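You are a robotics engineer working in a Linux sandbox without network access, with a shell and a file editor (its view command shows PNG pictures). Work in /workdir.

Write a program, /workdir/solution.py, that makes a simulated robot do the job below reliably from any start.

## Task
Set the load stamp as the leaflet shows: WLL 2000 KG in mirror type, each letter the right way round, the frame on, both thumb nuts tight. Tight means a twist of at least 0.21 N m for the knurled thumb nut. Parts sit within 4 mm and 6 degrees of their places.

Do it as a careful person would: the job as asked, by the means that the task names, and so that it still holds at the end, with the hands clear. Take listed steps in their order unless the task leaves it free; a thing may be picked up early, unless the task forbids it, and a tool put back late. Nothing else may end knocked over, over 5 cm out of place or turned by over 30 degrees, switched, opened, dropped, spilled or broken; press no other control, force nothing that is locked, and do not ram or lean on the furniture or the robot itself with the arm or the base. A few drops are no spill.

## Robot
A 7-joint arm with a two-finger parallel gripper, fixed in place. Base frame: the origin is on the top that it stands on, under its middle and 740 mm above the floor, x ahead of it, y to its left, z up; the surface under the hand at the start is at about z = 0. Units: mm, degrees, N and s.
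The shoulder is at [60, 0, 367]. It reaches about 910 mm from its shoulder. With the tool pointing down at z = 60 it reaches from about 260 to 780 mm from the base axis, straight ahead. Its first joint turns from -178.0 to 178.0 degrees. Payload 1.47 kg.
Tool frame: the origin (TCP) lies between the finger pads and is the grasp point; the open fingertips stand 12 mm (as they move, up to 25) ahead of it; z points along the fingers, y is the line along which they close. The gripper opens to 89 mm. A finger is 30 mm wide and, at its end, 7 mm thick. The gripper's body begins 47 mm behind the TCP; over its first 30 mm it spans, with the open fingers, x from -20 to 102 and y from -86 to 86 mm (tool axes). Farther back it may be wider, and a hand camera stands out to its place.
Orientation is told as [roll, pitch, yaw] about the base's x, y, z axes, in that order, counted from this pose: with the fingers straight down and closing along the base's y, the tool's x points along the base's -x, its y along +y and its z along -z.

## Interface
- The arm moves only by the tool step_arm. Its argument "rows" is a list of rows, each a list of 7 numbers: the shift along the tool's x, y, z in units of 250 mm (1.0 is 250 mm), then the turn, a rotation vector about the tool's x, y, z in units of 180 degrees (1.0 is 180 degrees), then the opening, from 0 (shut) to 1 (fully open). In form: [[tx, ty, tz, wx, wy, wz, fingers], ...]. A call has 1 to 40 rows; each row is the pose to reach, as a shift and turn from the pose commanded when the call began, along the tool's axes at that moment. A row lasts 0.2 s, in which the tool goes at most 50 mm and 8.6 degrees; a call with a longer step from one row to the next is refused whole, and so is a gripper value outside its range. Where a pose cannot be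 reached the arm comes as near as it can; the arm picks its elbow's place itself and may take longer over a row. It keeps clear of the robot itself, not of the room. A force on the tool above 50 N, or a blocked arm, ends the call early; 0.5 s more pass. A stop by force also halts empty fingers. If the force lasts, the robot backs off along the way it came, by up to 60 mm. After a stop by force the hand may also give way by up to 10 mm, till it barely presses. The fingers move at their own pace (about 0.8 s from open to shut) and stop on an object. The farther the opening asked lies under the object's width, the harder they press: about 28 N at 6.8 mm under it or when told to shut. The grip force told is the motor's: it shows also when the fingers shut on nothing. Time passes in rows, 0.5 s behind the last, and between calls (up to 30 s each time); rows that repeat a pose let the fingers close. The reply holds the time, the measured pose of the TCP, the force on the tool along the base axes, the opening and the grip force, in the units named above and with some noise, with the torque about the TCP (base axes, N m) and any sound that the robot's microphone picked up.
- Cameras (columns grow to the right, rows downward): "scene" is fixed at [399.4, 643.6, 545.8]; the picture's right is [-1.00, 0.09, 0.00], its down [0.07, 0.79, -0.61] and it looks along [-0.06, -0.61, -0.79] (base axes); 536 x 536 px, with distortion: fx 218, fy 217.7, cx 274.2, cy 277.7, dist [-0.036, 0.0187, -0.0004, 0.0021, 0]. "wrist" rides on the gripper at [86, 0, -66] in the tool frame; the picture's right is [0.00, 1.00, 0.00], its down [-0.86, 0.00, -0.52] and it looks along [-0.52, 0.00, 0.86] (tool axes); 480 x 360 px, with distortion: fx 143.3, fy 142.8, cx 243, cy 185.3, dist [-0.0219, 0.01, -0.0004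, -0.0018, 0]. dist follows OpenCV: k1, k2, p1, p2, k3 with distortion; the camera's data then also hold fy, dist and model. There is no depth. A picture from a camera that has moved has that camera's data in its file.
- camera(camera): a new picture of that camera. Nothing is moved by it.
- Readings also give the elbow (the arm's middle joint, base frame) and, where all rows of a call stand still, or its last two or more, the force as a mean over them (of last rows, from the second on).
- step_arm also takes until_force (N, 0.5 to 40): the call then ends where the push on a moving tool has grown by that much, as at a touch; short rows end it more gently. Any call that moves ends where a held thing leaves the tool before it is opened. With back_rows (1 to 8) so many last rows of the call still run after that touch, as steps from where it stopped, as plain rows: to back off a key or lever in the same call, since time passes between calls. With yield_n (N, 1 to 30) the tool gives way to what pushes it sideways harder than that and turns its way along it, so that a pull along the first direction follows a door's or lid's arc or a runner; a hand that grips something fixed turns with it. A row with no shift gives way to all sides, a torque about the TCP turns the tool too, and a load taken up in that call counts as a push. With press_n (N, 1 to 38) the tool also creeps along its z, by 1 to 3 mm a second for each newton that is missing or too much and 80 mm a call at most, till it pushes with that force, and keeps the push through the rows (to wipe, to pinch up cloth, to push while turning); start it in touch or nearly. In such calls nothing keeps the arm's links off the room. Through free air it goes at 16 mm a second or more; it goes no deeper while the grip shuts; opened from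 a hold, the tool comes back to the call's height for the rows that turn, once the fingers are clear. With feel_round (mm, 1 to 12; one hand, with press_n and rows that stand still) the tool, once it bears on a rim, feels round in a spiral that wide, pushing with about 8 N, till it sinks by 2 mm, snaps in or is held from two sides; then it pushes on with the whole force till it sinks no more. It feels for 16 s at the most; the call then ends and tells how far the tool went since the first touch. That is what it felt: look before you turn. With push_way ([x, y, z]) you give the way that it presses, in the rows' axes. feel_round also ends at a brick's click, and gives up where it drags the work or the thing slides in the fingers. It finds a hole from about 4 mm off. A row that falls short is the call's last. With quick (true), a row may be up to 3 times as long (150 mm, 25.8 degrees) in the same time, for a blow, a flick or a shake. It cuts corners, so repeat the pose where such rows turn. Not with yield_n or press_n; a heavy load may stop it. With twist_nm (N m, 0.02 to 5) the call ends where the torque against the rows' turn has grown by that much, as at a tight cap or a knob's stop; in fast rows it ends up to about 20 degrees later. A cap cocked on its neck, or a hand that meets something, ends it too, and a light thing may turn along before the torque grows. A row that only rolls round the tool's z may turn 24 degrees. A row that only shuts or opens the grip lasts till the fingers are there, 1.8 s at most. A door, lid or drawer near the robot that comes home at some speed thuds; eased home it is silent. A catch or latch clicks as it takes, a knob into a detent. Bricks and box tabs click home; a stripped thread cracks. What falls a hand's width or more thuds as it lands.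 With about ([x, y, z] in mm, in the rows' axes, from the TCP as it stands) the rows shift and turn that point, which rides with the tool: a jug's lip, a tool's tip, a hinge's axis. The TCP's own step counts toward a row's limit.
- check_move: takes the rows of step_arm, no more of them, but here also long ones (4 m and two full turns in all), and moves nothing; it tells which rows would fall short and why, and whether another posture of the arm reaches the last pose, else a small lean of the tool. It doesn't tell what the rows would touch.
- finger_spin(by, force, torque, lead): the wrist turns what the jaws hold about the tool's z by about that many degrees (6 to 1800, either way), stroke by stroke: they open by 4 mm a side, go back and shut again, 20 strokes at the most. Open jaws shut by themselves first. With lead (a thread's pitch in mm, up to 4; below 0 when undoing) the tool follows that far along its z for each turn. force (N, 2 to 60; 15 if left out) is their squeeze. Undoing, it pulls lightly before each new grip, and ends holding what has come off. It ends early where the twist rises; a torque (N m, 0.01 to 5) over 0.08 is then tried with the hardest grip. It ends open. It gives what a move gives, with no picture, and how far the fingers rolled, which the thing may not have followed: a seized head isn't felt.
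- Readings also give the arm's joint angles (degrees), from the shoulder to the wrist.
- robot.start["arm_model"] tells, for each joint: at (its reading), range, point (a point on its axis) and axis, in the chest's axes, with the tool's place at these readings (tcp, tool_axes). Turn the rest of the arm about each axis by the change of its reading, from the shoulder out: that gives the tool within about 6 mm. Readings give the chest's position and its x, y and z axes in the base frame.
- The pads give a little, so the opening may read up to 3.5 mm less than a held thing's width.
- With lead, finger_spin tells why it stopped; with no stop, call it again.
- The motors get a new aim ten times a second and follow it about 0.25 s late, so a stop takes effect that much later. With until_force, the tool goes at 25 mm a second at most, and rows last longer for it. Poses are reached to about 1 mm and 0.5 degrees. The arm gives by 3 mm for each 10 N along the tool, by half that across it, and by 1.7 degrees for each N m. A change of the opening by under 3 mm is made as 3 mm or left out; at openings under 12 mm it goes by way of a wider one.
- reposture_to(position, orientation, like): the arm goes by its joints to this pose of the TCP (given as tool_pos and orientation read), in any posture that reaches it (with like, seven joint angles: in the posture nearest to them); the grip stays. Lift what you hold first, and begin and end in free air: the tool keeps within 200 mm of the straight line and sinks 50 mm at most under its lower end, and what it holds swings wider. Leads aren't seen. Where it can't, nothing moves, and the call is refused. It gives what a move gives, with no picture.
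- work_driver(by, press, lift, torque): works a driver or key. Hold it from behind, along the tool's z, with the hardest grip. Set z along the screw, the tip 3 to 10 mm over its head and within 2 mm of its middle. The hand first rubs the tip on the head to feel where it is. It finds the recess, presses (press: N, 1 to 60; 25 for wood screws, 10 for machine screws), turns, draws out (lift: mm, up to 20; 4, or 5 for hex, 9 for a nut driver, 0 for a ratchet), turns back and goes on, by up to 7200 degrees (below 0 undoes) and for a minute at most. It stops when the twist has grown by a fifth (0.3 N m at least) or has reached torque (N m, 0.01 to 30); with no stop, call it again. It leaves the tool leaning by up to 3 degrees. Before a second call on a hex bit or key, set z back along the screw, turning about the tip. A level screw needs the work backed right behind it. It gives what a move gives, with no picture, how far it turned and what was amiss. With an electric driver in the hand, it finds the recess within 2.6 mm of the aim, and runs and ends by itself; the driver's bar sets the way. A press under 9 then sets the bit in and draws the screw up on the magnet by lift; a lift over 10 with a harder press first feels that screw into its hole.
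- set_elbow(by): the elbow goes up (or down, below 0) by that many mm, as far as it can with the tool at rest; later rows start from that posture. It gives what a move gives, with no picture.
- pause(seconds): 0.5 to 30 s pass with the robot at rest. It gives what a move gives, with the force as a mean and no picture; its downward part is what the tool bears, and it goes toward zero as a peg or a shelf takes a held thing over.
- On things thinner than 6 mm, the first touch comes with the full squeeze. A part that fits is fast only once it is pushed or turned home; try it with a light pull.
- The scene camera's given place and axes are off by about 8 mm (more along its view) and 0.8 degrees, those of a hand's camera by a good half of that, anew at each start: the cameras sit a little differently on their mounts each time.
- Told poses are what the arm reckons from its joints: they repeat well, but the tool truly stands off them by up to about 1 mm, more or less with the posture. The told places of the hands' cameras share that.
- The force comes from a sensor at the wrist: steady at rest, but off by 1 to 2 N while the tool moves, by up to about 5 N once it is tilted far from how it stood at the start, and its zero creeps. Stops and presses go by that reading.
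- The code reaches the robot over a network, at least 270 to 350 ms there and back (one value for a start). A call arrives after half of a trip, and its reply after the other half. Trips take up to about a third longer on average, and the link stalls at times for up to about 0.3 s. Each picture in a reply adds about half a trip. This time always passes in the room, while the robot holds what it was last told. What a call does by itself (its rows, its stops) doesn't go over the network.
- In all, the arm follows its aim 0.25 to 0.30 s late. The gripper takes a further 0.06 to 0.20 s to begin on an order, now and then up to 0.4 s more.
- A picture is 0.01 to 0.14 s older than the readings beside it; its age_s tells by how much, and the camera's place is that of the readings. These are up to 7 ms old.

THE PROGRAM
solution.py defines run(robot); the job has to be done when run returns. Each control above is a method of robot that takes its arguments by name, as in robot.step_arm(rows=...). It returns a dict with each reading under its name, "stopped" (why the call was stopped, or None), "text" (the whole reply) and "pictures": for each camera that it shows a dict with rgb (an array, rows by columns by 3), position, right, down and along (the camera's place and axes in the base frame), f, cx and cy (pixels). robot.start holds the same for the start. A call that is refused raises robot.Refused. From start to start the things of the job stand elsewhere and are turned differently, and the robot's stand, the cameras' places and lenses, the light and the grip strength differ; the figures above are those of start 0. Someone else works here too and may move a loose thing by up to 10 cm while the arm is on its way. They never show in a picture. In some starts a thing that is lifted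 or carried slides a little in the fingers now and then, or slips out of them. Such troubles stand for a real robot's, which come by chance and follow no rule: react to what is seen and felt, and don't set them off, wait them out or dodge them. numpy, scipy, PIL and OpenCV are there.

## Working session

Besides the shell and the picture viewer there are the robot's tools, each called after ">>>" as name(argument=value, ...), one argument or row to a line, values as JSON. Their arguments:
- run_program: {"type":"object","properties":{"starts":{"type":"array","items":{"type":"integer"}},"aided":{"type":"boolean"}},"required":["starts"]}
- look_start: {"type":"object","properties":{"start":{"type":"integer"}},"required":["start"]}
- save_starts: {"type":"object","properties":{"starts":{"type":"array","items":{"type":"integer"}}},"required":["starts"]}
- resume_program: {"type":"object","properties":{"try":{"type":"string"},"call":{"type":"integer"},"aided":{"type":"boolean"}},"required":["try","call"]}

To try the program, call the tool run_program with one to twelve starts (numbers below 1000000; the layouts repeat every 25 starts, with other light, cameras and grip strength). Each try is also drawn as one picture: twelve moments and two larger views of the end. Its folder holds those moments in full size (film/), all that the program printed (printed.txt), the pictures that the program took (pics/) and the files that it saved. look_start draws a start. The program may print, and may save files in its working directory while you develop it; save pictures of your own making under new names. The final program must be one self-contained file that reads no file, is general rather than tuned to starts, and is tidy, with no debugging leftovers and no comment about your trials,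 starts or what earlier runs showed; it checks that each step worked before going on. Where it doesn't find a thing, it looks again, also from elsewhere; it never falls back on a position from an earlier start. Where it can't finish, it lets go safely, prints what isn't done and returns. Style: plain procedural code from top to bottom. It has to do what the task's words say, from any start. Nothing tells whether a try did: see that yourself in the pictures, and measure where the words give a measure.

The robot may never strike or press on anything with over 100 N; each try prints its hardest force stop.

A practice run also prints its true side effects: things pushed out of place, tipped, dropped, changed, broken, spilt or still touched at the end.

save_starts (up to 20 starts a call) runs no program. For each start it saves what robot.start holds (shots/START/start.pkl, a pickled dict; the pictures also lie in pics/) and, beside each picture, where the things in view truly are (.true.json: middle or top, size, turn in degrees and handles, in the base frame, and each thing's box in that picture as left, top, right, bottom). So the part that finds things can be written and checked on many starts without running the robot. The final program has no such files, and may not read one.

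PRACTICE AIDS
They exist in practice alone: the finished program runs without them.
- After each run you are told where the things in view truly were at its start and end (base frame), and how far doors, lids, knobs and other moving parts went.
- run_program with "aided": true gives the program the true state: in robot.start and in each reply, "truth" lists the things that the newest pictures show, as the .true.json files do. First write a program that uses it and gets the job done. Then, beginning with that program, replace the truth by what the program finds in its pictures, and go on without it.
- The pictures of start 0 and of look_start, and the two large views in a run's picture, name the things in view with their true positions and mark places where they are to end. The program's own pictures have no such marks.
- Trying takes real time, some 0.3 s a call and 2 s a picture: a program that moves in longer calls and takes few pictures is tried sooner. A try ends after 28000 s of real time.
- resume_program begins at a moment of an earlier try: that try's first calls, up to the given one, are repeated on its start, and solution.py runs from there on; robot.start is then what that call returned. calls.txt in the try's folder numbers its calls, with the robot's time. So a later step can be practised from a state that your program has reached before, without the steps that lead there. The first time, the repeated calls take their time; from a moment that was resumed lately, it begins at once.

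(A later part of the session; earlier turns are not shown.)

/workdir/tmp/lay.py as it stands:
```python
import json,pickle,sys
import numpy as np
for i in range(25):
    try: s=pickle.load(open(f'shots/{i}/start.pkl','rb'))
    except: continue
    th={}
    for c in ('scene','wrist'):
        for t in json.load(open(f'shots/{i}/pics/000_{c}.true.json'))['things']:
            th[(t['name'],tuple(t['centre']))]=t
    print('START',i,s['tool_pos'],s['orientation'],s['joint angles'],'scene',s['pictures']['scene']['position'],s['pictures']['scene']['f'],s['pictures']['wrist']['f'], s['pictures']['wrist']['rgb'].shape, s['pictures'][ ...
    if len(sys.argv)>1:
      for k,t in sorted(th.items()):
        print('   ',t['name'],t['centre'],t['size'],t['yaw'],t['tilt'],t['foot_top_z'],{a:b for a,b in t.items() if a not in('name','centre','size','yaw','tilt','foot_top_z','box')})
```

```bash
cd /workdir; python3 tmp/lay.py 1 > tmp/lay.txt; grep START tmp/lay.txt | tail -5; python3 - <<'E'
import json,pickle,collections
import numpy as np
for i in range(25):
    th={}
    for c in ('scene','wrist'):
        for t in json.load(open(f'shots/{i}/pics/000_{c}.true.json'))['things']:
            th[(t['name'],tuple(t['centre']))]=t
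    cnt=collections.Counter(k[0] for k in th)
    print(i, {k.replace(' block',''):v for k,v in sorted(cnt.items())})
    for t in th.values():
        if t['tilt']: print('      TILT',t['name'],t['centre'],t['yaw'],t['tilt'],t['foot_top_z'])
E
```

```text
START 20 [136.5, 503.0, 344.6] [-0.1, 0.0, 0.0] [75.2, 6.9, 6.5, 105.8, -0.8, 67.4, -98.0] scene [398.1 499.  703.8] 244.9 143.3 (360, 480, 3) (536, 536, 3)
START 21 [-58.4, 397.0, 270.9] [0.0, 0.0, 0.0] [100.0, -6.6, 6.5, 133.9, 0.9, 52.5, -74.1] scene [396.7 647.1 704.5] 220.2 143.3 (360, 480, 3) (536, 536, 3)
START 22 [398.6, 317.8, 256.2] [0.0, 0.0, 0.0] [36.9, 3.9, 6.4, 124.7, -0.6, 51.4, -136.4] scene [ 221.7 -641.7  547.9] 265.3 143.3 (360, 480, 3) (536, 536, 3)
START 23 [420.4, 53.6, 343.0] [0.0, -0.1, -0.1] [83.9, -49.1, -58.0, 132.1, -40.4, 81.8, -135.5] scene [ 54.5 496.2 705.4] 240.4 143.3 (360, 480, 3) (536, 536, 3)
START 24 [460.8, -40.9, 278.0] [0.0, 0.0, 0.1] [76.7, -40.6, -73.0, 132.6, -42.1, 68.0, -152.7] scene [224.5 644.  706.6] 288.0 143.3 (360, 480, 3) (536, 536, 3)
0 {'blank': 1, 'clamp frame': 1, 'figure four': 1, 'figure two': 1, 'frame rest': 1, 'kilogram': 1, 'knurled thumb nut': 2, 'letter l': 2, 'letter w': 1, 'type board': 1, 'type holder': 1, 'zero': 3}
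1 {'blank': 1, 'clamp frame': 1, 'figure four': 1, 'figure two': 1, 'frame rest': 1, 'kilogram': 1, 'knurled thumb nut': 2, 'letter l': 2, 'letter w': 1, 'type board': 1, 'type holder': 1, 'zero': 3}
2 {'blank': 1, 'clamp frame': 1, 'figure four': 1, 'figure two': 1, 'kilogram': 1, 'knurled thumb nut': 2, 'leaflet': 1, 'letter l': 2, 'letter w': 1, 'type board': 1, 'type holder': 1, 'zero': 3}
      TILT letter l block [629.0, 390.0, 19.0] -42.0 21 [0.0, 39.0]
      TILT figure two block [542.0, 359.0, 20.0] -108.0 22 [0.0, 41.0]
3 {'blank': 1, 'clamp frame': 1, 'figure four': 1, 'figure two': 1, 'kilogram': 1, 'knurled thumb nut': 2, 'leaflet': 1, 'letter l': 2, 'letter w': 1, 'type board': 1, 'type holder': 1, 'zero': 3}
4 {'blank': 1, 'clamp frame': 1, 'figure two': 1, 'frame rest': 1, 'kilogram': 1, 'knurled thumb nut': 2, 'letter l': 2, 'letter w': 1, 'type holder': 1, 'zero': 3}
      TILT letter l block [468.0, 684.0, 8.0] -179.0 90 [0.0, 16.0]
5 {'blank': 1, 'clamp frame': 1, 'figure two': 1, 'kilogram': 1, 'knurled thumb nut': 2, 'leaflet': 1, 'letter l': 2, 'letter t': 1, 'letter w': 1, 'type board': 1, 'type holder': 1, 'zero': 3}
      TILT zero block [491.0, 426.0, 13.0] -160.0 101 [-4.0, 31.0]
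6 {'blank': 1, 'clamp frame': 1, 'figure four': 1, 'figure two': 1, 'frame rest': 1, 'kilogram': 1, 'knurled thumb nut': 2, 'letter l': 2, 'letter w': 1, 'type board': 1, 'type holder': 1, 'zero': 3}
      TILT blank block [464.0, 513.0, 6.0] 98.0 90 [0.0, 12.0]
      TILT zero block [375.0, 185.0, 10.0] 104.0 90 [0.0, 19.0]
7 {'blank': 1, 'clamp frame': 1, 'figure four': 1, 'figure two': 1, 'kilogram': 1, 'knurled thumb nut': 2, 'leaflet': 1, 'letter l': 2, 'letter w': 1, 'type board': 1, 'type holder': 1, 'zero': 3}
      TILT zero block [327.0, 211.0, 19.0] -137.0 17 [0.0, 39.0]
8 {'blank': 1, 'clamp frame': 1, 'figure two': 1, 'kilogram': 1, 'knurled thumb nut': 2, 'leaflet': 1, 'letter l': 2, 'letter t': 1, 'letter w': 1, 'type board': 1, 'type holder': 1, 'zero': 3}
9 {'blank': 1, 'clamp frame': 1, 'figure four': 1, 'figure two': 1, 'frame rest': 1, 'kilogram': 1, 'knurled thumb nut': 2, 'letter l': 2, 'letter w': 1, 'type board': 1, 'type holder': 1, 'zero': 3}
      TILT figure two block [653.0, 421.0, 20.0] -2.0 22 [0.0, 41.0]
      TILT zero block [790.0, 345.0, 10.0] -149.0 90 [0.0, 19.0]
10 {'blank': 1, 'clamp frame': 1, 'figure two': 1, 'frame rest': 1, 'kilogram': 1, 'knurled thumb nut': 2, 'letter l': 2, 'letter w': 1, 'type holder': 1, 'zero': 3}
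      TILT kilogram block [248.0, -233.0, 20.0] 169.0 23 [0.0, 39.0]
11 {'blank': 1, 'clamp frame': 1, 'figure two': 1, 'frame rest': 1, 'kilogram': 1, 'knurled thumb nut': 2, 'letter l': 2, 'letter w': 1, 'type holder': 1, 'zero': 3}
      TILT zero block [109.0, -184.0, 10.0] 24.0 90 [0.0, 19.0]
12 {'blank': 1, 'clamp frame': 1, 'figure four': 1, 'figure two': 1, 'kilogram': 1, 'knurled thumb nut': 2, 'leaflet': 1, 'letter l': 2, 'letter w': 1, 'type board': 1, 'type holder': 1, 'zero': 3}
13 {'blank': 1, 'clamp frame': 1, 'figure two': 1, 'kilogram': 1, 'knurled thumb nut': 2, 'leaflet': 1, 'letter l': 2, 'letter t': 1, 'letter w': 1, 'type board': 1, 'type holder': 1, 'zero': 3}
      TILT letter l block [382.0, 8.0, 19.0] 174.0 22 [0.0, 39.0]
14 {'blank': 1, 'clamp frame': 1, 'figure four': 1, 'figure two': 1, 'kilogram': 1, 'knurled thumb nut': 2, 'leaflet': 1, 'letter l': 2, 'letter w': 1, 'type board': 1, 'type holder': 1, 'zero': 3}
15 {'blank': 1, 'clamp frame': 1, 'figure two': 1, 'kilogram': 1, 'knurled thumb nut': 2, 'leaflet': 1, 'letter l': 2, 'letter t': 1, 'letter w': 1, 'type board': 1, 'type holder': 1, 'zero': 3}
      TILT letter w block [257.0, -128.0, 13.0] 135.0 101 [-4.0, 31.0]
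16 {'blank': 1, 'clamp frame': 1, 'figure four': 1, 'figure two': 1, 'kilogram': 1, 'knurled thumb nut': 2, 'leaflet': 1, 'letter l': 2, 'letter w': 1, 'type holder': 1, 'zero': 3}
      TILT letter l block [249.0, 144.0, 8.0] 140.0 90 [0.0, 16.0]
17 {'blank': 1, 'clamp frame': 1, 'figure two': 1, 'kilogram': 1, 'knurled thumb nut': 2, 'leaflet': 1, 'letter l': 2, 'letter t': 1, 'letter w': 1, 'type board': 1, 'type holder': 1, 'zero': 3}
      TILT blank block [109.0, -399.0, 6.0] 83.0 90 [0.0, 12.0]
      TILT kilogram block [848.0, -217.0, 16.0] -13.0 90 [0.0, 32.0]
18 {'blank': 1, 'clamp frame': 1, 'figure two': 1, 'frame rest': 1, 'kilogram': 1, 'knurled thumb nut': 2, 'letter l': 2, 'letter w': 1, 'type holder': 1, 'zero': 3}
      TILT zero block [335.0, -80.0, 10.0] 96.0 90 [0.0, 19.0]
19 {'blank': 1, 'clamp frame': 1, 'figure two': 1, 'frame rest': 1, 'kilogram': 1, 'knurled thumb nut': 2, 'letter l': 2, 'letter t': 1, 'letter w': 1, 'type board': 1, 'type holder': 1, 'zero': 3}
20 {'blank': 1, 'clamp frame': 1, 'figure two': 1, 'frame rest': 1, 'kilogram': 1, 'knurled thumb nut': 2, 'letter l': 2, 'letter w': 1, 'type board': 1, 'type holder': 1, 'zero': 3}
      TILT blank block [392.0, 724.0, 6.0] -50.0 90 [0.0, 12.0]
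      TILT figure two block [260.0, 649.0, 9.0] 172.0 90 [0.0, 18.0]
21 {'blank': 1, 'clamp frame': 1, 'figure four': 1, 'figure two': 1, 'frame rest': 1, 'kilogram': 1, 'knurled thumb nut': 2, 'letter l': 2, 'letter w': 1, 'type board': 1, 'type holder': 1, 'zero': 3}
      TILT letter l block [300.0, -36.0, 8.0] 59.0 90 [0.0, 16.0]
      TILT zero block [252.0, 515.0, 13.0] 5.0 101 [-4.0, 31.0]
      TILT kilogram block [331.0, 204.0, 13.0] -9.0 101 [-4.0, 31.0]
22 {'blank': 1, 'clamp frame': 1, 'figure two': 1, 'frame rest': 1, 'kilogram': 1, 'knurled thumb nut': 2, 'letter l': 2, 'letter w': 1, 'type board': 1, 'type holder': 1, 'zero': 3}
      TILT zero block [629.0, -39.0, 10.0] -152.0 90 [0.0, 19.0]
23 {'blank': 1, 'clamp frame': 1, 'figure two': 1, 'frame rest': 1, 'kilogram': 1, 'knurled thumb nut': 2, 'letter l': 2, 'letter w': 1, 'type holder': 1, 'zero': 3}
      TILT blank block [49.0, 333.0, 16.0] 99.0 23 [0.0, 32.0]
24 {'blank': 1, 'clamp frame': 1, 'figure two': 1, 'kilogram': 1, 'knurled thumb nut': 2, 'leaflet': 1, 'letter l': 2, 'letter t': 1, 'letter w': 1, 'type board': 1, 'type holder': 1, 'zero': 3}
      TILT letter l block [590.0, 373.0, 20.0] 117.0 22 [0.0, 41.0]
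      TILT letter l block [444.0, 63.0, 8.0] 25.0 90 [0.0, 16.0]
```

```bash
cd /workdir; python3 - <<'E'
import json,pickle,collections
import numpy as np, cv2
W=380
tiles=[]
for i in range(25):
    th={}
    for c in ('scene','wrist'):
        for t in json.load(open(f'shots/{i}/pics/000_{c}.true.json'))['things']:
            th[(t['name'],tuple(t['centre']))]=t
    im=np.full((W,W,3),255,np.uint8)
    s=W/1500
    def P(x,y): return (int((750-y)*s*0.9+20), int((950-x)*s*0.9+20))
    for r in (260,780): cv2.circle(im,P(0,0),int(r*s*0.9),(200,200,200),1)
    for t in th.values():
        a=np.radians(t['yaw']);R=np.array([[np.cos(a),-np.sin(a)],[np.sin(a),np.cos(a)]])
        pts=np.array([[1,1],[1,-1],[-1,-1],[-1,1]])*np.array(t['size'][:2])/2@R.T+t['centre'][:2]
        col={'clamp frame':(0,160,0),'type holder':(90,90,90),'leaflet':(0,0,0),'type board':(200,150,100),'knurled thumb nut':(255,0,0)}.get(t['name'],(0,140,220))
        if t['tilt']: col=(0,0,255)
        cv2.polylines(im,[np.array([P(*p) for p in pts])],True,col,1)
    cv2.putText(im,str(i),(5,20),0,0.7,(0,0,0),2)
    tiles.append(im[:300])
cv2.imwrite('tmp/a.png',np.vstack([np.hstack(tiles[r*5:r*5+5]) for r in range(5)]))
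E
```

```text
(no output)
```

View /workdir/tmp/a.png

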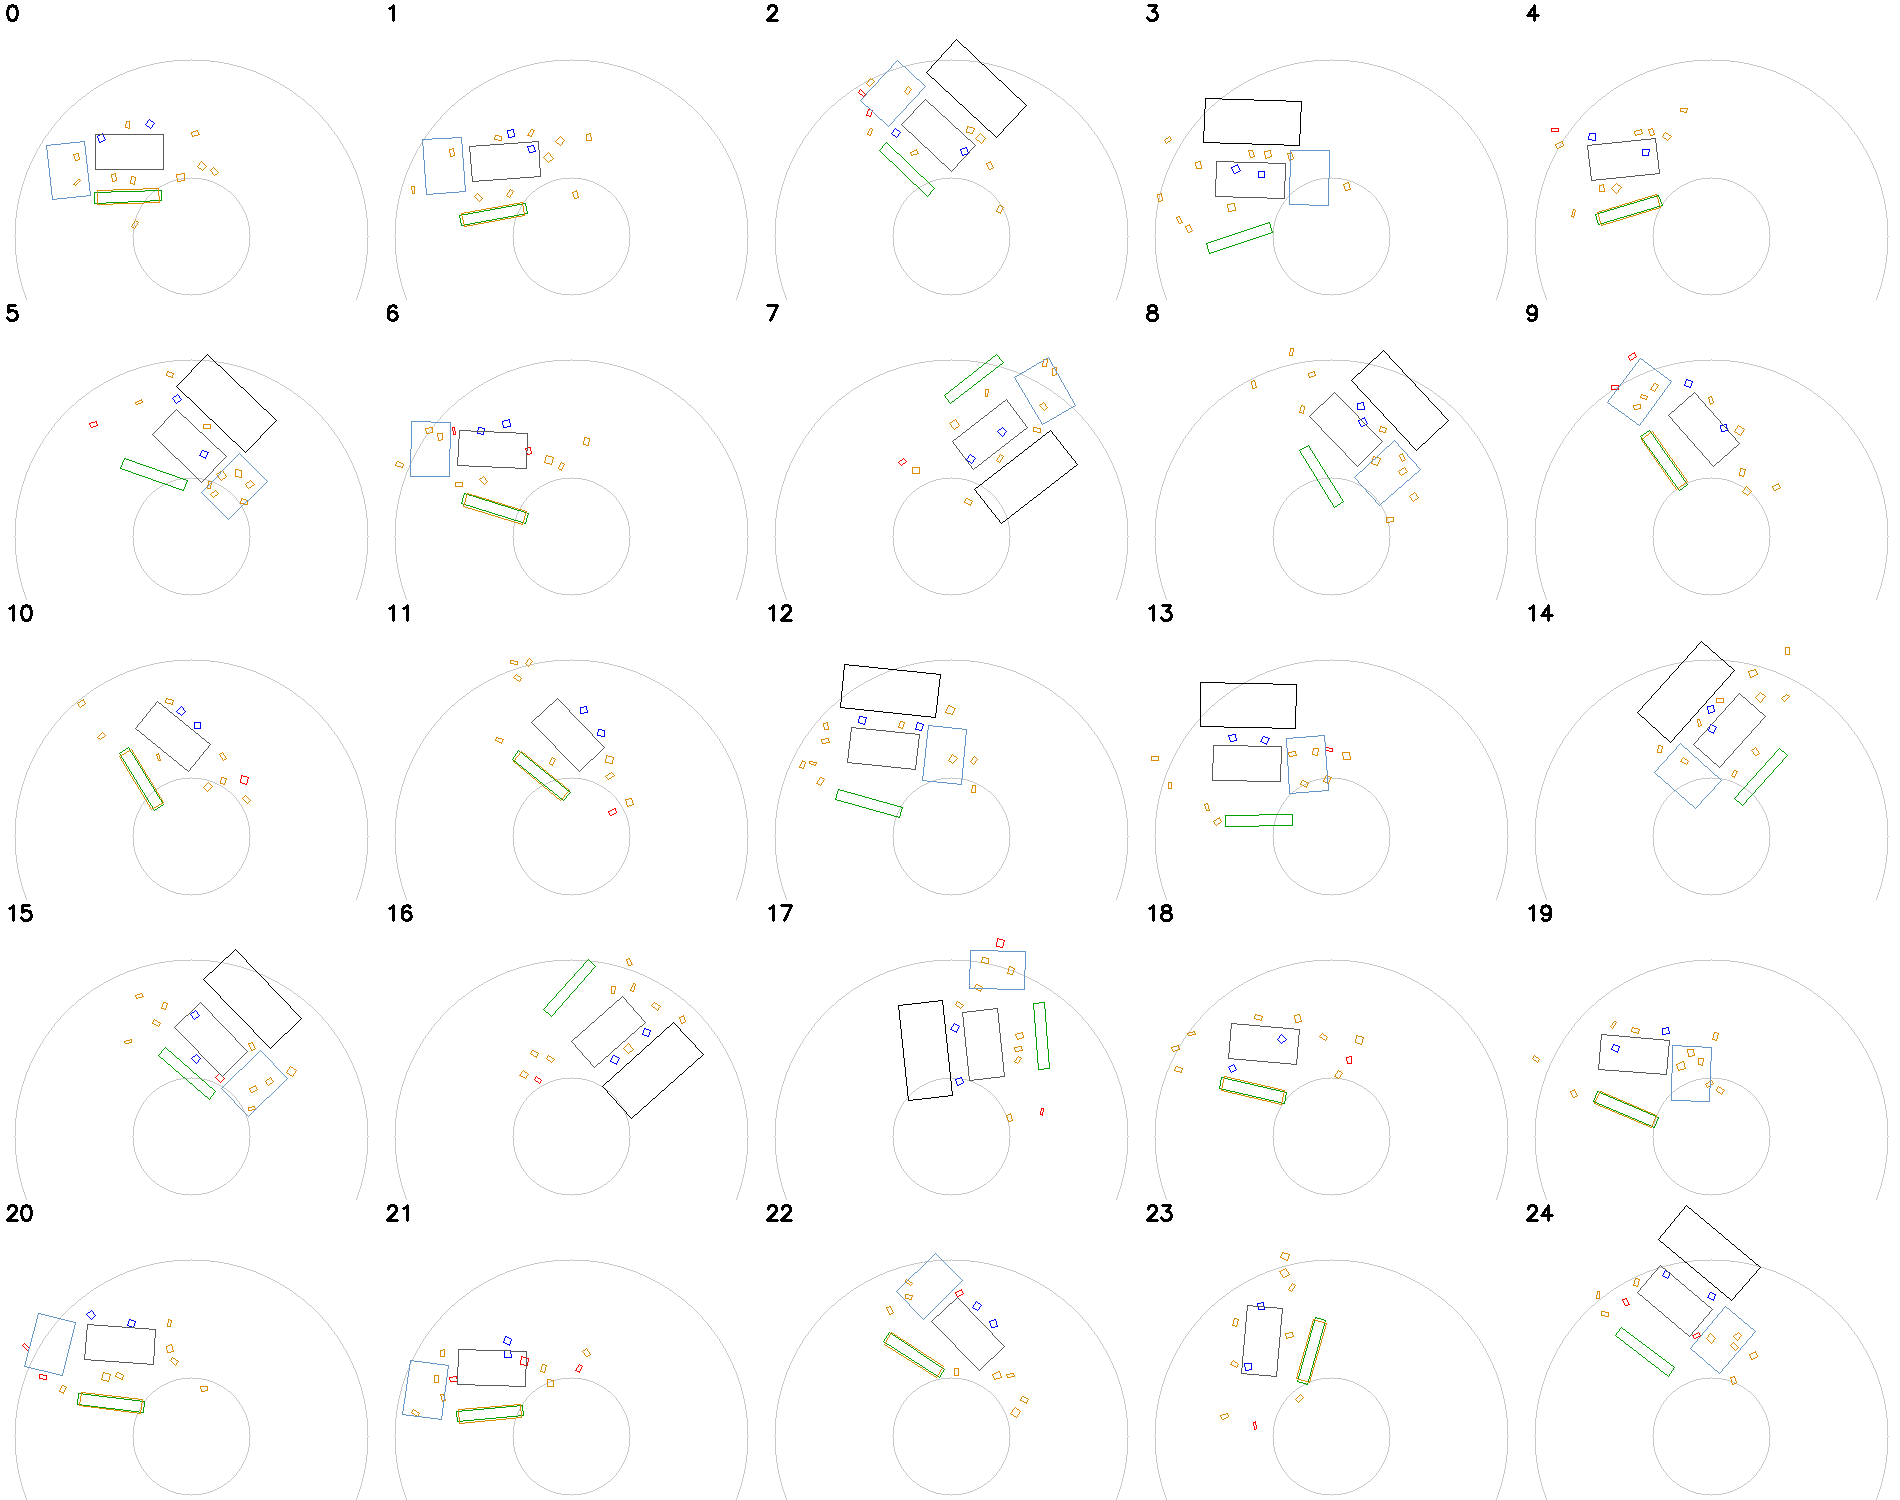

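```bash
cd /workdir; mkdir -p dev; cat > dev/base.py <<'E'
import numpy as np, cv2, pickle, os, time
from scipy.spatial.transform import Rotation as Rot
R0 = np.diag([-1.0, 1.0, -1.0])
class S: pass
def rot_of(o): return Rot.from_euler('xyz', o, degrees=True).as_matrix() @ R0
def ori_of(R): return Rot.from_matrix(R @ R0).as_euler('xyz', degrees=True)
def unit(v): v=np.array(v,float); return v/np.linalg.norm(v)
def init(robot):
    S.robot=robot; S.last=robot.start
    S.p=np.array(robot.start['tool_pos'],float); S.R=rot_of(robot.start['orientation']); S.g=1.0; S.n=0
def rows_to(p,R,g,step=45,turn=8,hold=0):
    d=S.R.T@(np.array(p,float)-S.p); w=Rot.from_matrix(S.R.T@R).as_rotvec(degrees=True)
    n=int(max(1,np.ceil(np.linalg.norm(d)/step),np.ceil(np.linalg.norm(w)/turn)))
    rows=[[*(d*k/n/250),*(w*k/n/180),g] for k in range(1,n+1)]
    return [[float(x) for x in r] for r in rows+[rows[-1]]*hold]
def move(p,R=None,g=None,step=45,turn=8,hold=0,**kw):
    R=S.R if R is None else R; g=S.g if g is None else g
    r=S.robot.step_arm(rows=rows_to(p,R,g,step,turn,hold),**kw)
    S.p=np.array(p,float); S.R=R; S.g=g; S.last=r
    if r['stopped']:
        print('STOP',r['stopped']); S.p=np.array(r['tool_pos'],float); S.R=rot_of(r['orientation'])
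    return r
def snap(name='wrist'):
    r=S.robot.camera(camera=name); S.n+=1
    pickle.dump(r,open(f'snap{S.n:03d}.pkl','wb'))
    return r
CAM_P=np.array([86.,0,-66]); CAM_R=np.array([[0,1,0],[-.8554,0,-.518],[-.518,0,.8554]]).T
def tool_for_cam(pos,along,down):
    a=unit(along); d=unit(np.array(down)-a*np.dot(a,down)); r=np.cross(d,a)
    R=np.array([r,d,a]).T@CAM_R.T
    R=Rot.from_matrix(R).as_matrix()
    return np.array(pos)-R@CAM_P,R
E
cat dev/base.py > solution.py; cat >> solution.py <<'E'
def run(robot):
    init(robot)
    print(os.getcwd(), os.listdir('.'), os.path.exists('/workdir/dev/base.py'), os.cpu_count())
    print([a for a in dir(robot) if not a.startswith('_')])
    print(robot.start.get('truth'))
    r=move([300,330,314]); print(r['text'], r.keys(), list(r['pictures']))
    print(robot.check_move(rows=rows_to([900,330,60],S.R,1)))
    # leaflet: foot at x~530, top at x~630,z=265
    n=unit([-265,0,100]); up=unit([100,0,265])
    for c,d in [((580,270,133),260),((610,400,205),150),((610,270,205),150),((610,140,205),150),((585,140,135),150),((585,270,135),150),((585,400,135),150),((560,400,70),150),((560,270,70),150),((560,140,70),150)]:
        along=unit(-n+np.array([0,0,-0.5]))
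        p,R=tool_for_cam(np.array(c)-along*d,along,[1,0,0])
        print(p,ori_of(R))
        r=move(p,R); print(r['tool_pos'],r['orientation'],r['joint angles'])
        r=snap()
    print(r['text'],r.keys())
E
```

```text
(no output)
```

```bash
cd /workdir; cat dev/base.py > solution.py; cat >> solution.py <<'E'
def run(robot):
    init(robot)
    print(os.getcwd(), os.listdir('.'), os.path.exists('/workdir/dev/base.py'), os.cpu_count())
    print([a for a in dir(robot) if not a.startswith('_')])
    print(robot.start.get('truth'))
    r=move([300,330,350]); print(r['text'], r.keys(), list(r['pictures']))
    print(robot.check_move(rows=rows_to([900,330,60],S.R,1)))
    n=unit([-265,0,100]); up=unit([100,0,265])
    for z,y,d in [(133,344,260)]+[(z,y,150) for z in (215,135,60) for y in (480,344,210)]:
        c=(406+z*100/265,y,z)
        along=unit(-n+np.array([0,0,-0.5]))
        p,R=tool_for_cam(np.array(c)-along*d,along,[1,0,0])
        print(p,ori_of(R))
        r=move(p,R); print(r['tool_pos'],r['orientation'],r['joint angles'])
        r=snap()
    print(r['text'],r.keys())
E
```

```text
(no output)
```

>>> run_program(
  starts=[3],
  aided=true,
)

```text
start 3: the program ran to its end; ended at 26 s after 22 calls; force stops 0; side effects: none; picture: runs/004_start3/film.png
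truly, at the start (base frame, mm): letter w block middle [362.0, 276.0, 15.0], turned -77.0 degrees; letter l block middle [425.0, 715.0, 15.0], turned 37.0 degrees; letter l block middle [363.0, 349.0, 15.0], turned 104.0 degrees; blank block middle [73.0, 665.0, 11.0], turned -64.0 degrees; figure two block middle [35.0, 623.0, 15.0], turned -62.0 degrees; zero block middle [219.0, -70.0, 15.0], turned 107.0 degrees; zero block middle [172.0, 751.0, 15.0], turned 100.0 degrees; zero block middle [352.0, 177.0, 24.0], turned -73.0 degrees; kilogram block middle [128.0, 437.0, 15.0], turned -172.0 degrees; clamp frame middle [-6.0, 401.0, 24.0], turned -72.0 degrees; knurled thumb nut middle [297.0, 416.0, 7.0], turned -67.0 degrees; knurled thumb nut middle [273.0, 304.0, 7.0], turned -90.0 degrees; type holder middle [248.0, 353.0, 22.0], turned -92.0 degrees; leaflet middle [503.0, 344.0, 133.0], turned -92.0 degrees; figure four block middle [313.0, 581.0, 24.0], turned -85.0 degrees; type board middle [258.0, 95.0, 11.0], turned -91.0 degrees
truly, at the end (base frame, mm): letter w block middle [362.0, 276.0, 15.0], turned -77.0 degrees; letter l block middle [425.0, 715.0, 15.0], turned 37.0 degrees; letter l block middle [363.0, 349.0, 15.0], turned 104.0 degrees; blank block middle [73.0, 665.0, 11.0], turned -64.0 degrees; figure two block middle [35.0, 623.0, 15.0], turned -62.0 degrees; zero block middle [219.0, -70.0, 15.0], turned 107.0 degrees; zero block middle [172.0, 751.0, 15.0], turned 100.0 degrees; zero block middle [352.0, 177.0, 24.0], turned -73.0 degrees; kilogram block middle [128.0, 437.0, 15.0], turned -172.0 degrees; clamp frame middle [-6.0, 401.0, 24.0], turned -72.0 degrees; knurled thumb nut middle [297.0, 416.0, 7.0], turned -67.0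 degrees; knurled thumb nut middle [273.0, 304.0, 7.0], turned -90.0 degrees; leaflet middle [503.0, 344.0, 133.0], turned -92.0 degrees; letter t block middle [313.0, 54.0, 24.0], turned -97.0 degrees; type board middle [258.0, 95.0, 11.0], turned -91.0 degrees; type holder middle [248.0, 353.0, 22.0], turned -92.0 degrees
': 0, 'foot_top_z': [0.0, 13.0]}, {'name': 'knurled thumb nut', 'centre': [273.0, 304.0, 7.0], 'size': [28.0, 28.0, 13.0], 'yaw': -90.0, 'tilt': 0, 'foot_top_z': [0.0, 13.0]}, {'name': 'leaflet', 'centre': [503.0, 344.0, 133.0], 'size': [420.0, 193.0, 265.0], 'yaw': -92.0, 'tilt': 0, 'foot_top_z': [0.0, 265.0]}, {'name': 'type holder', 'centre': [248.0, 353.0, 22.0], 'size': [300.0, 154.0, 44.0], 'yaw': -92.0, 'tilt': 0, 'foot_top_z': [0.0, 44.0]}, {'name': 'figure four block', 'centre': [313.0, 581.0, 24.0], 'size': [20.0, 30.0, 30.0], 'yaw': -85.0, 'tilt': 0, 'foot_top_z': [9.0, 40.0]}, {'name': 'type board', 'centre': [258.0, 95.0, 11.0], 'size': [170.0, 240.0, 21.0], 'yaw': -91.0, 'tilt': 0, 'foot_top_z': [0.0, 21.0]}], 'pictures': {}}
[365.22696138 344.         269.22242356] [  0.         -16.44464127   0.        ]
[364.7, 344.6, 269.5] [-0.4, -16.3, 0.0] [46.5, -3.4, 6.5, 134.0, -19.6, 41.5, -113.0]
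[477.45512731 480.         277.10908998] [  0.         -16.44464127   0.        ]
[477.7, 479.7, 276.8] [-0.2, -16.5, -0.1] [47.0, 27.7, 7.2, 91.3, -21.0, 53.0, -115.2]
[477.45512731 344.         277.10908998] [  0.         -16.44464127   0.        ]
[476.9, 343.8, 276.9] [0.0, -16.6, -0.1] [36.8, 8.8, 6.2, 118.8, -18.6, 41.6, -124.3]
[477.45512731 210.         277.10908998] [  0.         -16.44464127   0.        ]
[476.8, 209.6, 278.1] [0.1, -16.6, 0.0] [28.7, -5.8, 0.3, 136.8, -13.7, 35.2, -140.7]
[447.26644806 480.         197.10908998] [  0.         -16.44464127   0.        ]
[447.9, 479.7, 196.7] [-0.1, -16.5, -0.1] [48.9, 30.7, 6.4, 100.4, -25.4, 42.2, -107.7]
[447.26644806 344.         197.10908998] [  0.         -16.44464127   0.        ]
[447.4, 345.1, 197.3] [0.1, -16.5, 0.0] [38.7, 13.6, 5.5, 126.8, -26.0, 30.0, -114.5]
[447.26644806 210.         197.10908998] [  0.         -16.44464127   0.        ]
[447.2, 209.9, 197.6] [0.2, -16.6, 0.0] [28.1, 0.1, 1.2, 145.8, -22.5, 20.9, -130.6]
[418.96456127 480.         122.10908998] [  0.         -16.44464127   0.        ]
[419.6, 478.9, 122.4] [0.1, -16.5, 0.0] [52.7, 36.0, 3.5, 105.2, -29.8, 32.7, -100.2]
[418.96456127 344.         122.10908998] [  0.         -16.44464127   0.        ]
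[419.1, 344.3, 122.0] [0.1, -16.5, 0.0] [44.5, 21.4, 0.0, 130.7, -36.5, 19.5, -101.8]
[418.96456127 210.         122.10908998] [  0.         -16.44464127   0.        ]
[419.2, 210.1, 122.4] [0.1, -16.5, 0.0] [34.4, 10.8, -7.2, 148.5, -45.8, 8.5, -107.8]
taken dict_keys(['stopped', 'text', 'taken', 'truth', 'pictures'])
```

```bash
cd /workdir; ls runs/004_start3 runs/004_start3/pics; cut -c1-600 runs/004_start3/printed.txt | head -30; cat runs/004_start3/calls.txt | cut -c1-200 | head -5
```

```text
runs/004_start3:
calls.txt
film
film.png
pics
printed.txt
snap001.pkl
snap002.pkl
snap003.pkl
snap004.pkl
snap005.pkl
snap006.pkl
snap007.pkl
snap008.pkl
snap009.pkl
snap010.pkl
solution.py

runs/004_start3/pics:
000_scene.json
000_scene.png
000_wrist.json
000_wrist.png
004_wrist.json
004_wrist.png
007_wrist.json
007_wrist.png
009_wrist.json
009_wrist.png
011_wrist.json
011_wrist.png
014_wrist.json
014_wrist.png
016_wrist.json
016_wrist.png
018_wrist.json
018_wrist.png
021_wrist.json
021_wrist.png
024_wrist.json
024_wrist.png
026_wrist.json
026_wrist.png
/workdir/runs/004_start3 ['.link', 'solution.py', 'printed.txt', 'pics'] True 2
['Refused', 'start']
[{'name': 'letter w block', 'centre': [362.0, 276.0, 15.0], 'size': [26.0, 30.0, 30.0], 'yaw': -77.0, 'tilt': 0, 'foot_top_z': [0.0, 31.0]}, {'name': 'letter l block', 'centre': [425.0, 715.0, 15.0], 'size': [16.0, 30.0, 30.0], 'yaw': 37.0, 'tilt': 0, 'foot_top_z': [0.0, 31.0]}, {'name': 'letter l block', 'centre': [363.0, 349.0, 15.0], 'size': [16.0, 30.0, 30.0], 'yaw': 104.0, 'tilt': 0, 'foot_top_z': [0.0, 31.0]}, {'name': 'blank block', 'centre': [73.0, 665.0, 11.0], 'size': [12.0, 30.0, 22.0], 'yaw': -64.0, 'tilt': 0, 'foot_top_z': [0.0, 22.0]}, {'name': 'figure two block', 'centre': [35.0
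t: 1.1
tool_pos: [300.5, 329.9, 350.1]
orientation: [0.0, 0.1, 0.1]
wrist_force: [0.4, 0.1, 0.1]
torque: [-0.01, 0.05, 0.0]
opening: 88.7
grip_force: 0.0
joint angles: [49.9, -12.5, 3.7, 126.3, 0.9, 66.2, -127.0]
elbow: [50.1, -7.1, 664.0]
joints allow a turn about the tool's z of: [310.0, -50.0]
chest position: [-0.3, 0.0, 367.0]
chest axes: [[1.0, 0.0, 0.0], [0.0, 1.0, 0.0], [0.0, 0.0, 1.0]] dict_keys(['stopped', 'text', 't', 'tool_pos', 'orientation', 'wrist_force', 'torque', 'opening', 'grip_force', 'joint angles', 'elbow', "joints allow a turn about the tool's z of", 'chest position', 'chest axes', 'truth', 'pictures']) []
{'stopped': None, 'text': 'would fall short: row 11, 12, 13, 14, 15 (row 11: the arm is stretched; short by 38.0 mm and 0.0 degrees; no clear posture reaches the last pose from here)', 'would fall short': 'row 11, 12, 13, 14, 15 (row 11: the arm is stretched; short by 38.0 mm and 0.0 degrees; no clear posture reaches the last pose from here)', 'truth': [{'name': 'letter w block', 'centre': [362.0, 276.0, 15.0], 'size': [26.0, 30.0, 30.0], 'yaw': -77.0, 'tilt': 0, 'foot_top_z': [0.0, 31.0]}, {'name': 'letter l block', 'centre': [425.0, 715.0, 15.0], 'size': [16.0, 30.0, 30.0], 'yaw': 37.0, 'til
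[365.22696138 344.         269.22242356] [  0.         -16.44464127   0.        ]
[364.7, 344.6, 269.5] [-0.4, -16.3, 0.0] [46.5, -3.4, 6.5, 134.0, -19.6, 41.5, -113.0]
[477.45512731 480.         277.10908998] [  0.         -16.44464127   0.        ]
[477.7, 479.7, 276.8] [-0.2, -16.5, -0.1] [47.0, 27.7, 7.2, 91.3, -21.0, 53.0, -115.2]
[477.45512731 344.         277.10908998] [  0.         -16.44464127   0.        ]
[476.9, 343.8, 276.9] [0.0, -16.6, -0.1] [36.8, 8.8, 6.2, 118.8, -18.6, 41.6, -124.3]
[477.45512731 210.         277.10908998] [  0.         -16.44464127   0.        ]
[476.8, 209.6, 278.1] [0.1, -16.6, 0.0] [28.7, -5.8, 0.3, 136.8, -13.7, 35.2, -140.7]
[447.26644806 480.         197.10908998] [  0.         -16.44464127   0.        ]
[447.9, 479.7, 196.7] [-0.1, -16.5, -0.1] [48.9, 30.7, 6.4, 100.4, -25.4, 42.2, -107.7]
[447.26644806 344.         197.10908998] [  0.         -16.44464127   0.        ]
[447.4, 345.1, 197.3] [0.1, -16.5, 0.0] [38.7, 13.6, 5.5, 126.8, -26.0, 30.0, -114.5]
[447.26644806 210.         197.10908998] [  0.         -16.44464127   0.        ]
[447.2, 209.9, 197.6] [0.2, -16.6, 0.0] [28.1, 0.1, 1.2, 145.8, -22.5, 20.9, -130.6]
1 1.1 s step_arm
2 1.4 s check_move
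3 2.9 s step_arm
4 3.2 s camera
5 5.3 s step_arm
```

```bash
cd /workdir; cat > dev/cam.py <<'E'
import numpy as np, cv2, pickle
def project(c,P):
    P=np.asarray(P,float); d=P-np.asarray(c['position'])
    z=d@np.asarray(c['along']); x=d@np.asarray(c['right'])/z; y=d@np.asarray(c['down'])/z
    k1,k2,p1,p2,k3=c['dist']; r2=x*x+y*y; f=1+k1*r2+k2*r2*r2+k3*r2**3
    xd=x*f+2*p1*x*y+p2*(r2+2*x*x); yd=y*f+p1*(r2+2*y*y)+2*p2*x*y
    return np.stack([c['f']*xd+c['cx'],c['fy']*yd+c['cy']],-1)
def rays(c,uv):
    K=np.array([[c['f'],0,c['cx']],[0,c['fy'],c['cy']],[0,0,1]])
    n=cv2.undistortPoints(np.asarray(uv,float).reshape(-1,1,2),K,np.asarray(c['dist'],float)).reshape(-1,2)
    d=n[:,:1]*np.asarray(c['right'])+n[:,1:]*np.asarray(c['down'])+np.asarray(c['along'])
    return d/np.linalg.norm(d,axis=1,keepdims=True)
def rectify(c,o,ex,ey,w,h,res):
    u,v=np.meshgrid((np.arange(int(w/res))+.5)*res-w/2,(np.arange(int(h/res))+.5)*res-h/2)
    P=np.asarray(o)+u[...,None]*np.asarray(ex)+v[...,None]*np.asarray(ey)
    m=project(c,P).astype(np.float32)
    return cv2.remap(c['rgb'],m[...,0],m[...,1],cv2.INTER_CUBIC)
def load(f,cam='wrist'): return pickle.load(open(f,'rb'))['pictures'][cam]
def save(f,im): cv2.imwrite(f,np.ascontiguousarray(im[...,::-1]) if im.ndim==3 else im)
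E
python3 - <<'E'
import sys; sys.path.insert(0,'dev')
from cam import *
ims=[]
for i in (1,3,6,9):
    c=load(f'runs/004_start3/snap{i:03d}.pkl'); ims.append(cv2.resize(c['rgb'][::-1,::-1],None,fx=2,fy=2,interpolation=cv2.INTER_CUBIC))
save('tmp/a.png',np.vstack([np.hstack(ims[:2]),np.hstack(ims[2:])]))
E
```

```text
(no output)
```

View /workdir/tmp/a.png

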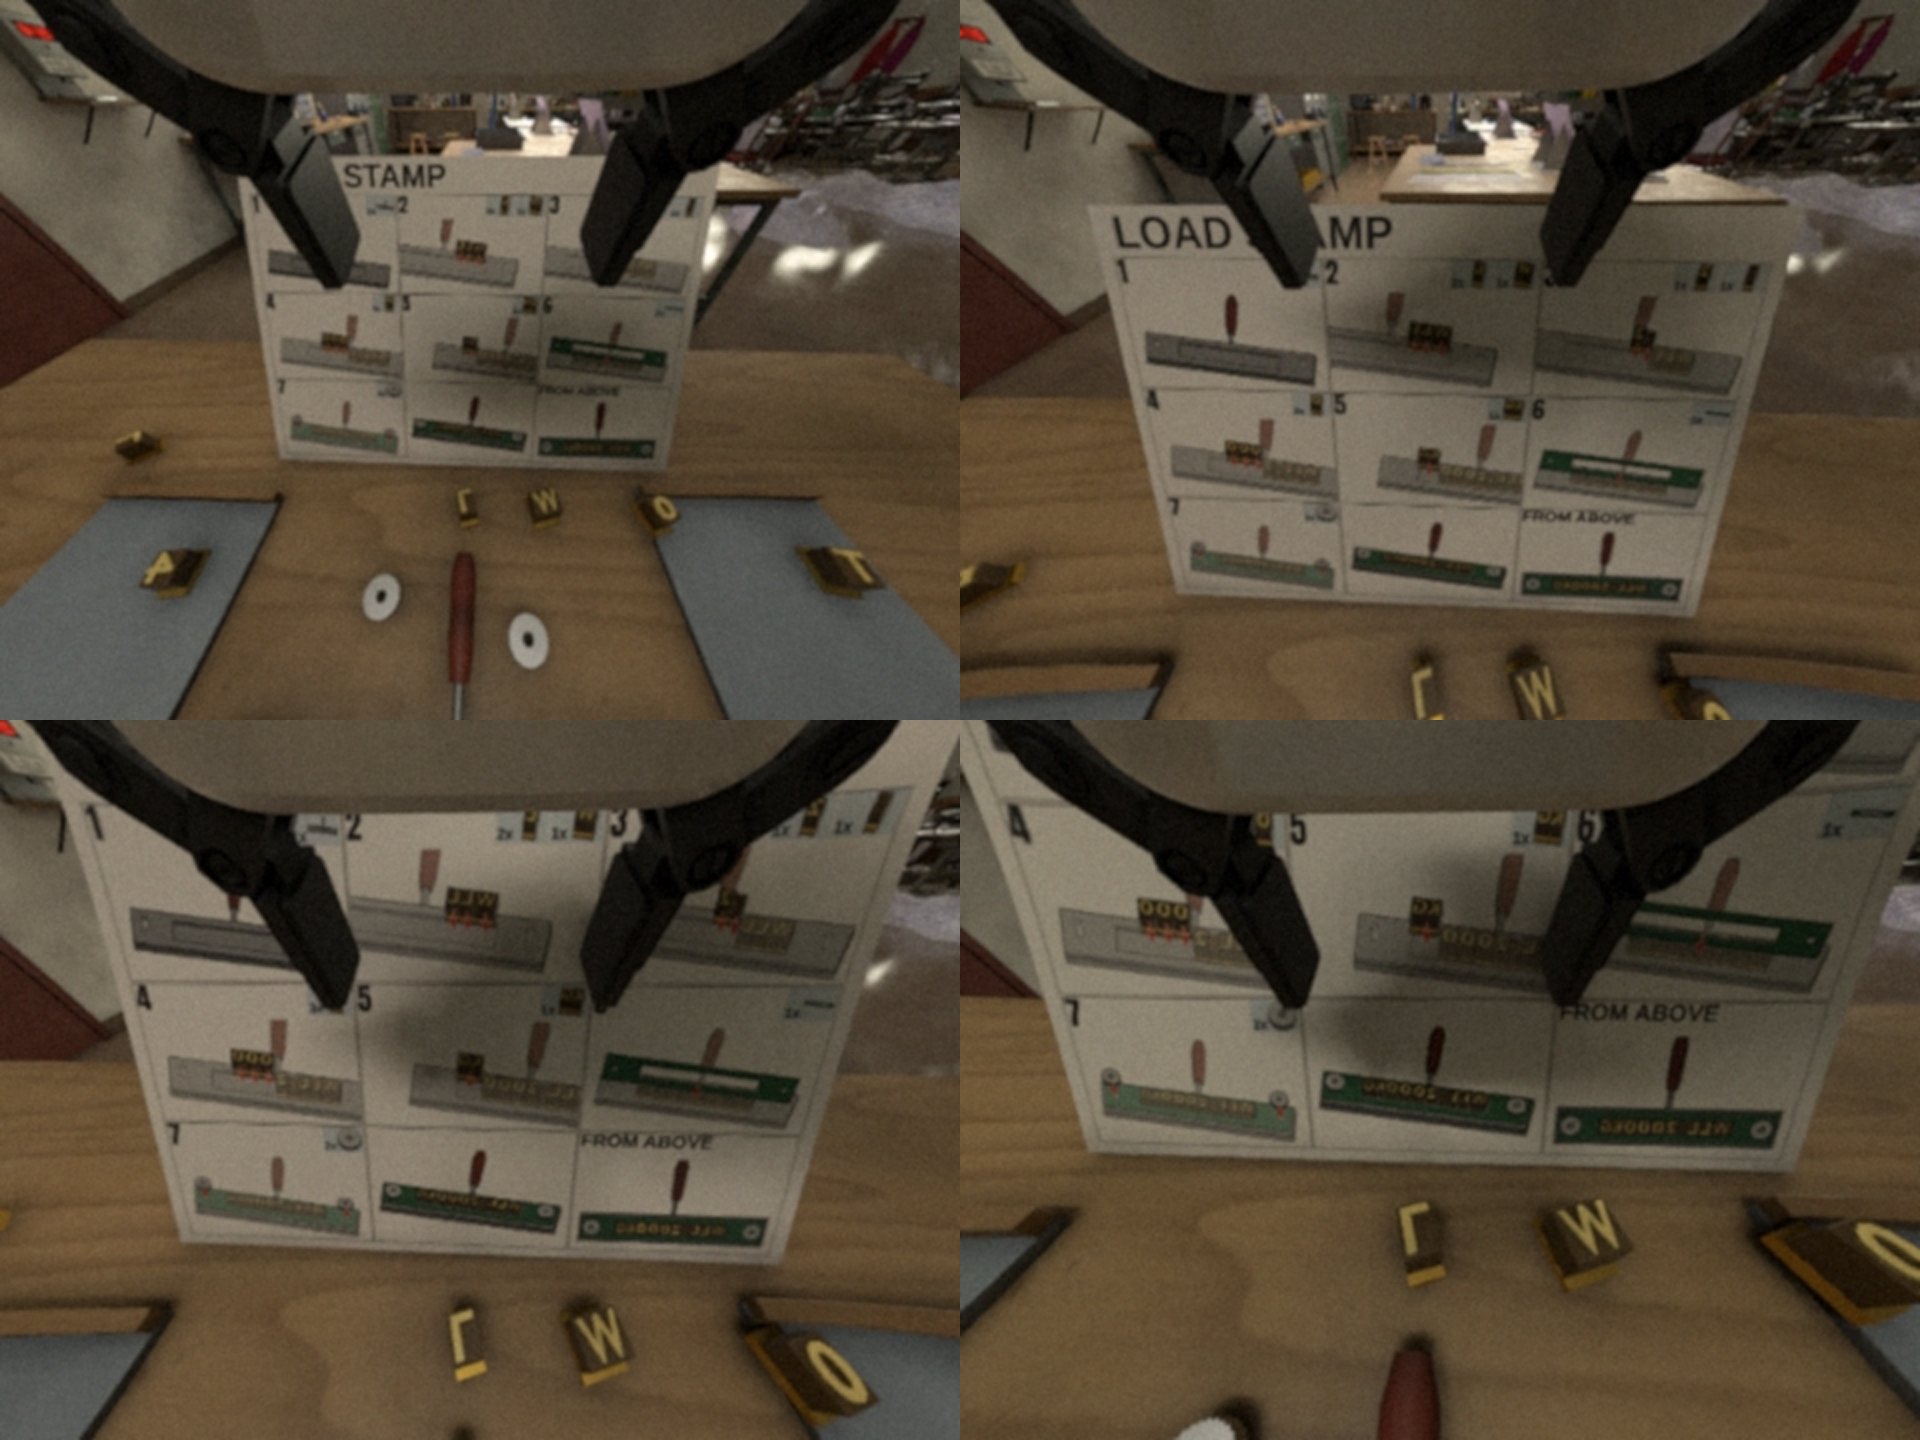

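```bash
cd /workdir; python3 - <<'E'
import sys; sys.path.insert(0,'dev')
from cam import *
ims=[]
def crop(i,x0,y0,x1,y1,k):
    c=load(f'runs/004_start3/snap{i:03d}.pkl'); a=c['rgb'][::-1,::-1][y0:y1,x0:x1].astype(float)
    a=np.clip(a*255/np.percentile(a,99),0,255).astype(np.uint8)
    return cv2.resize(a,None,fx=k,fy=k,interpolation=cv2.INTER_CUBIC)
save('tmp/a.png',np.vstack([crop(10,100,130,330,240,7),crop(6,140,30,370,140,7)]))
E
```

```text
(no output)
```

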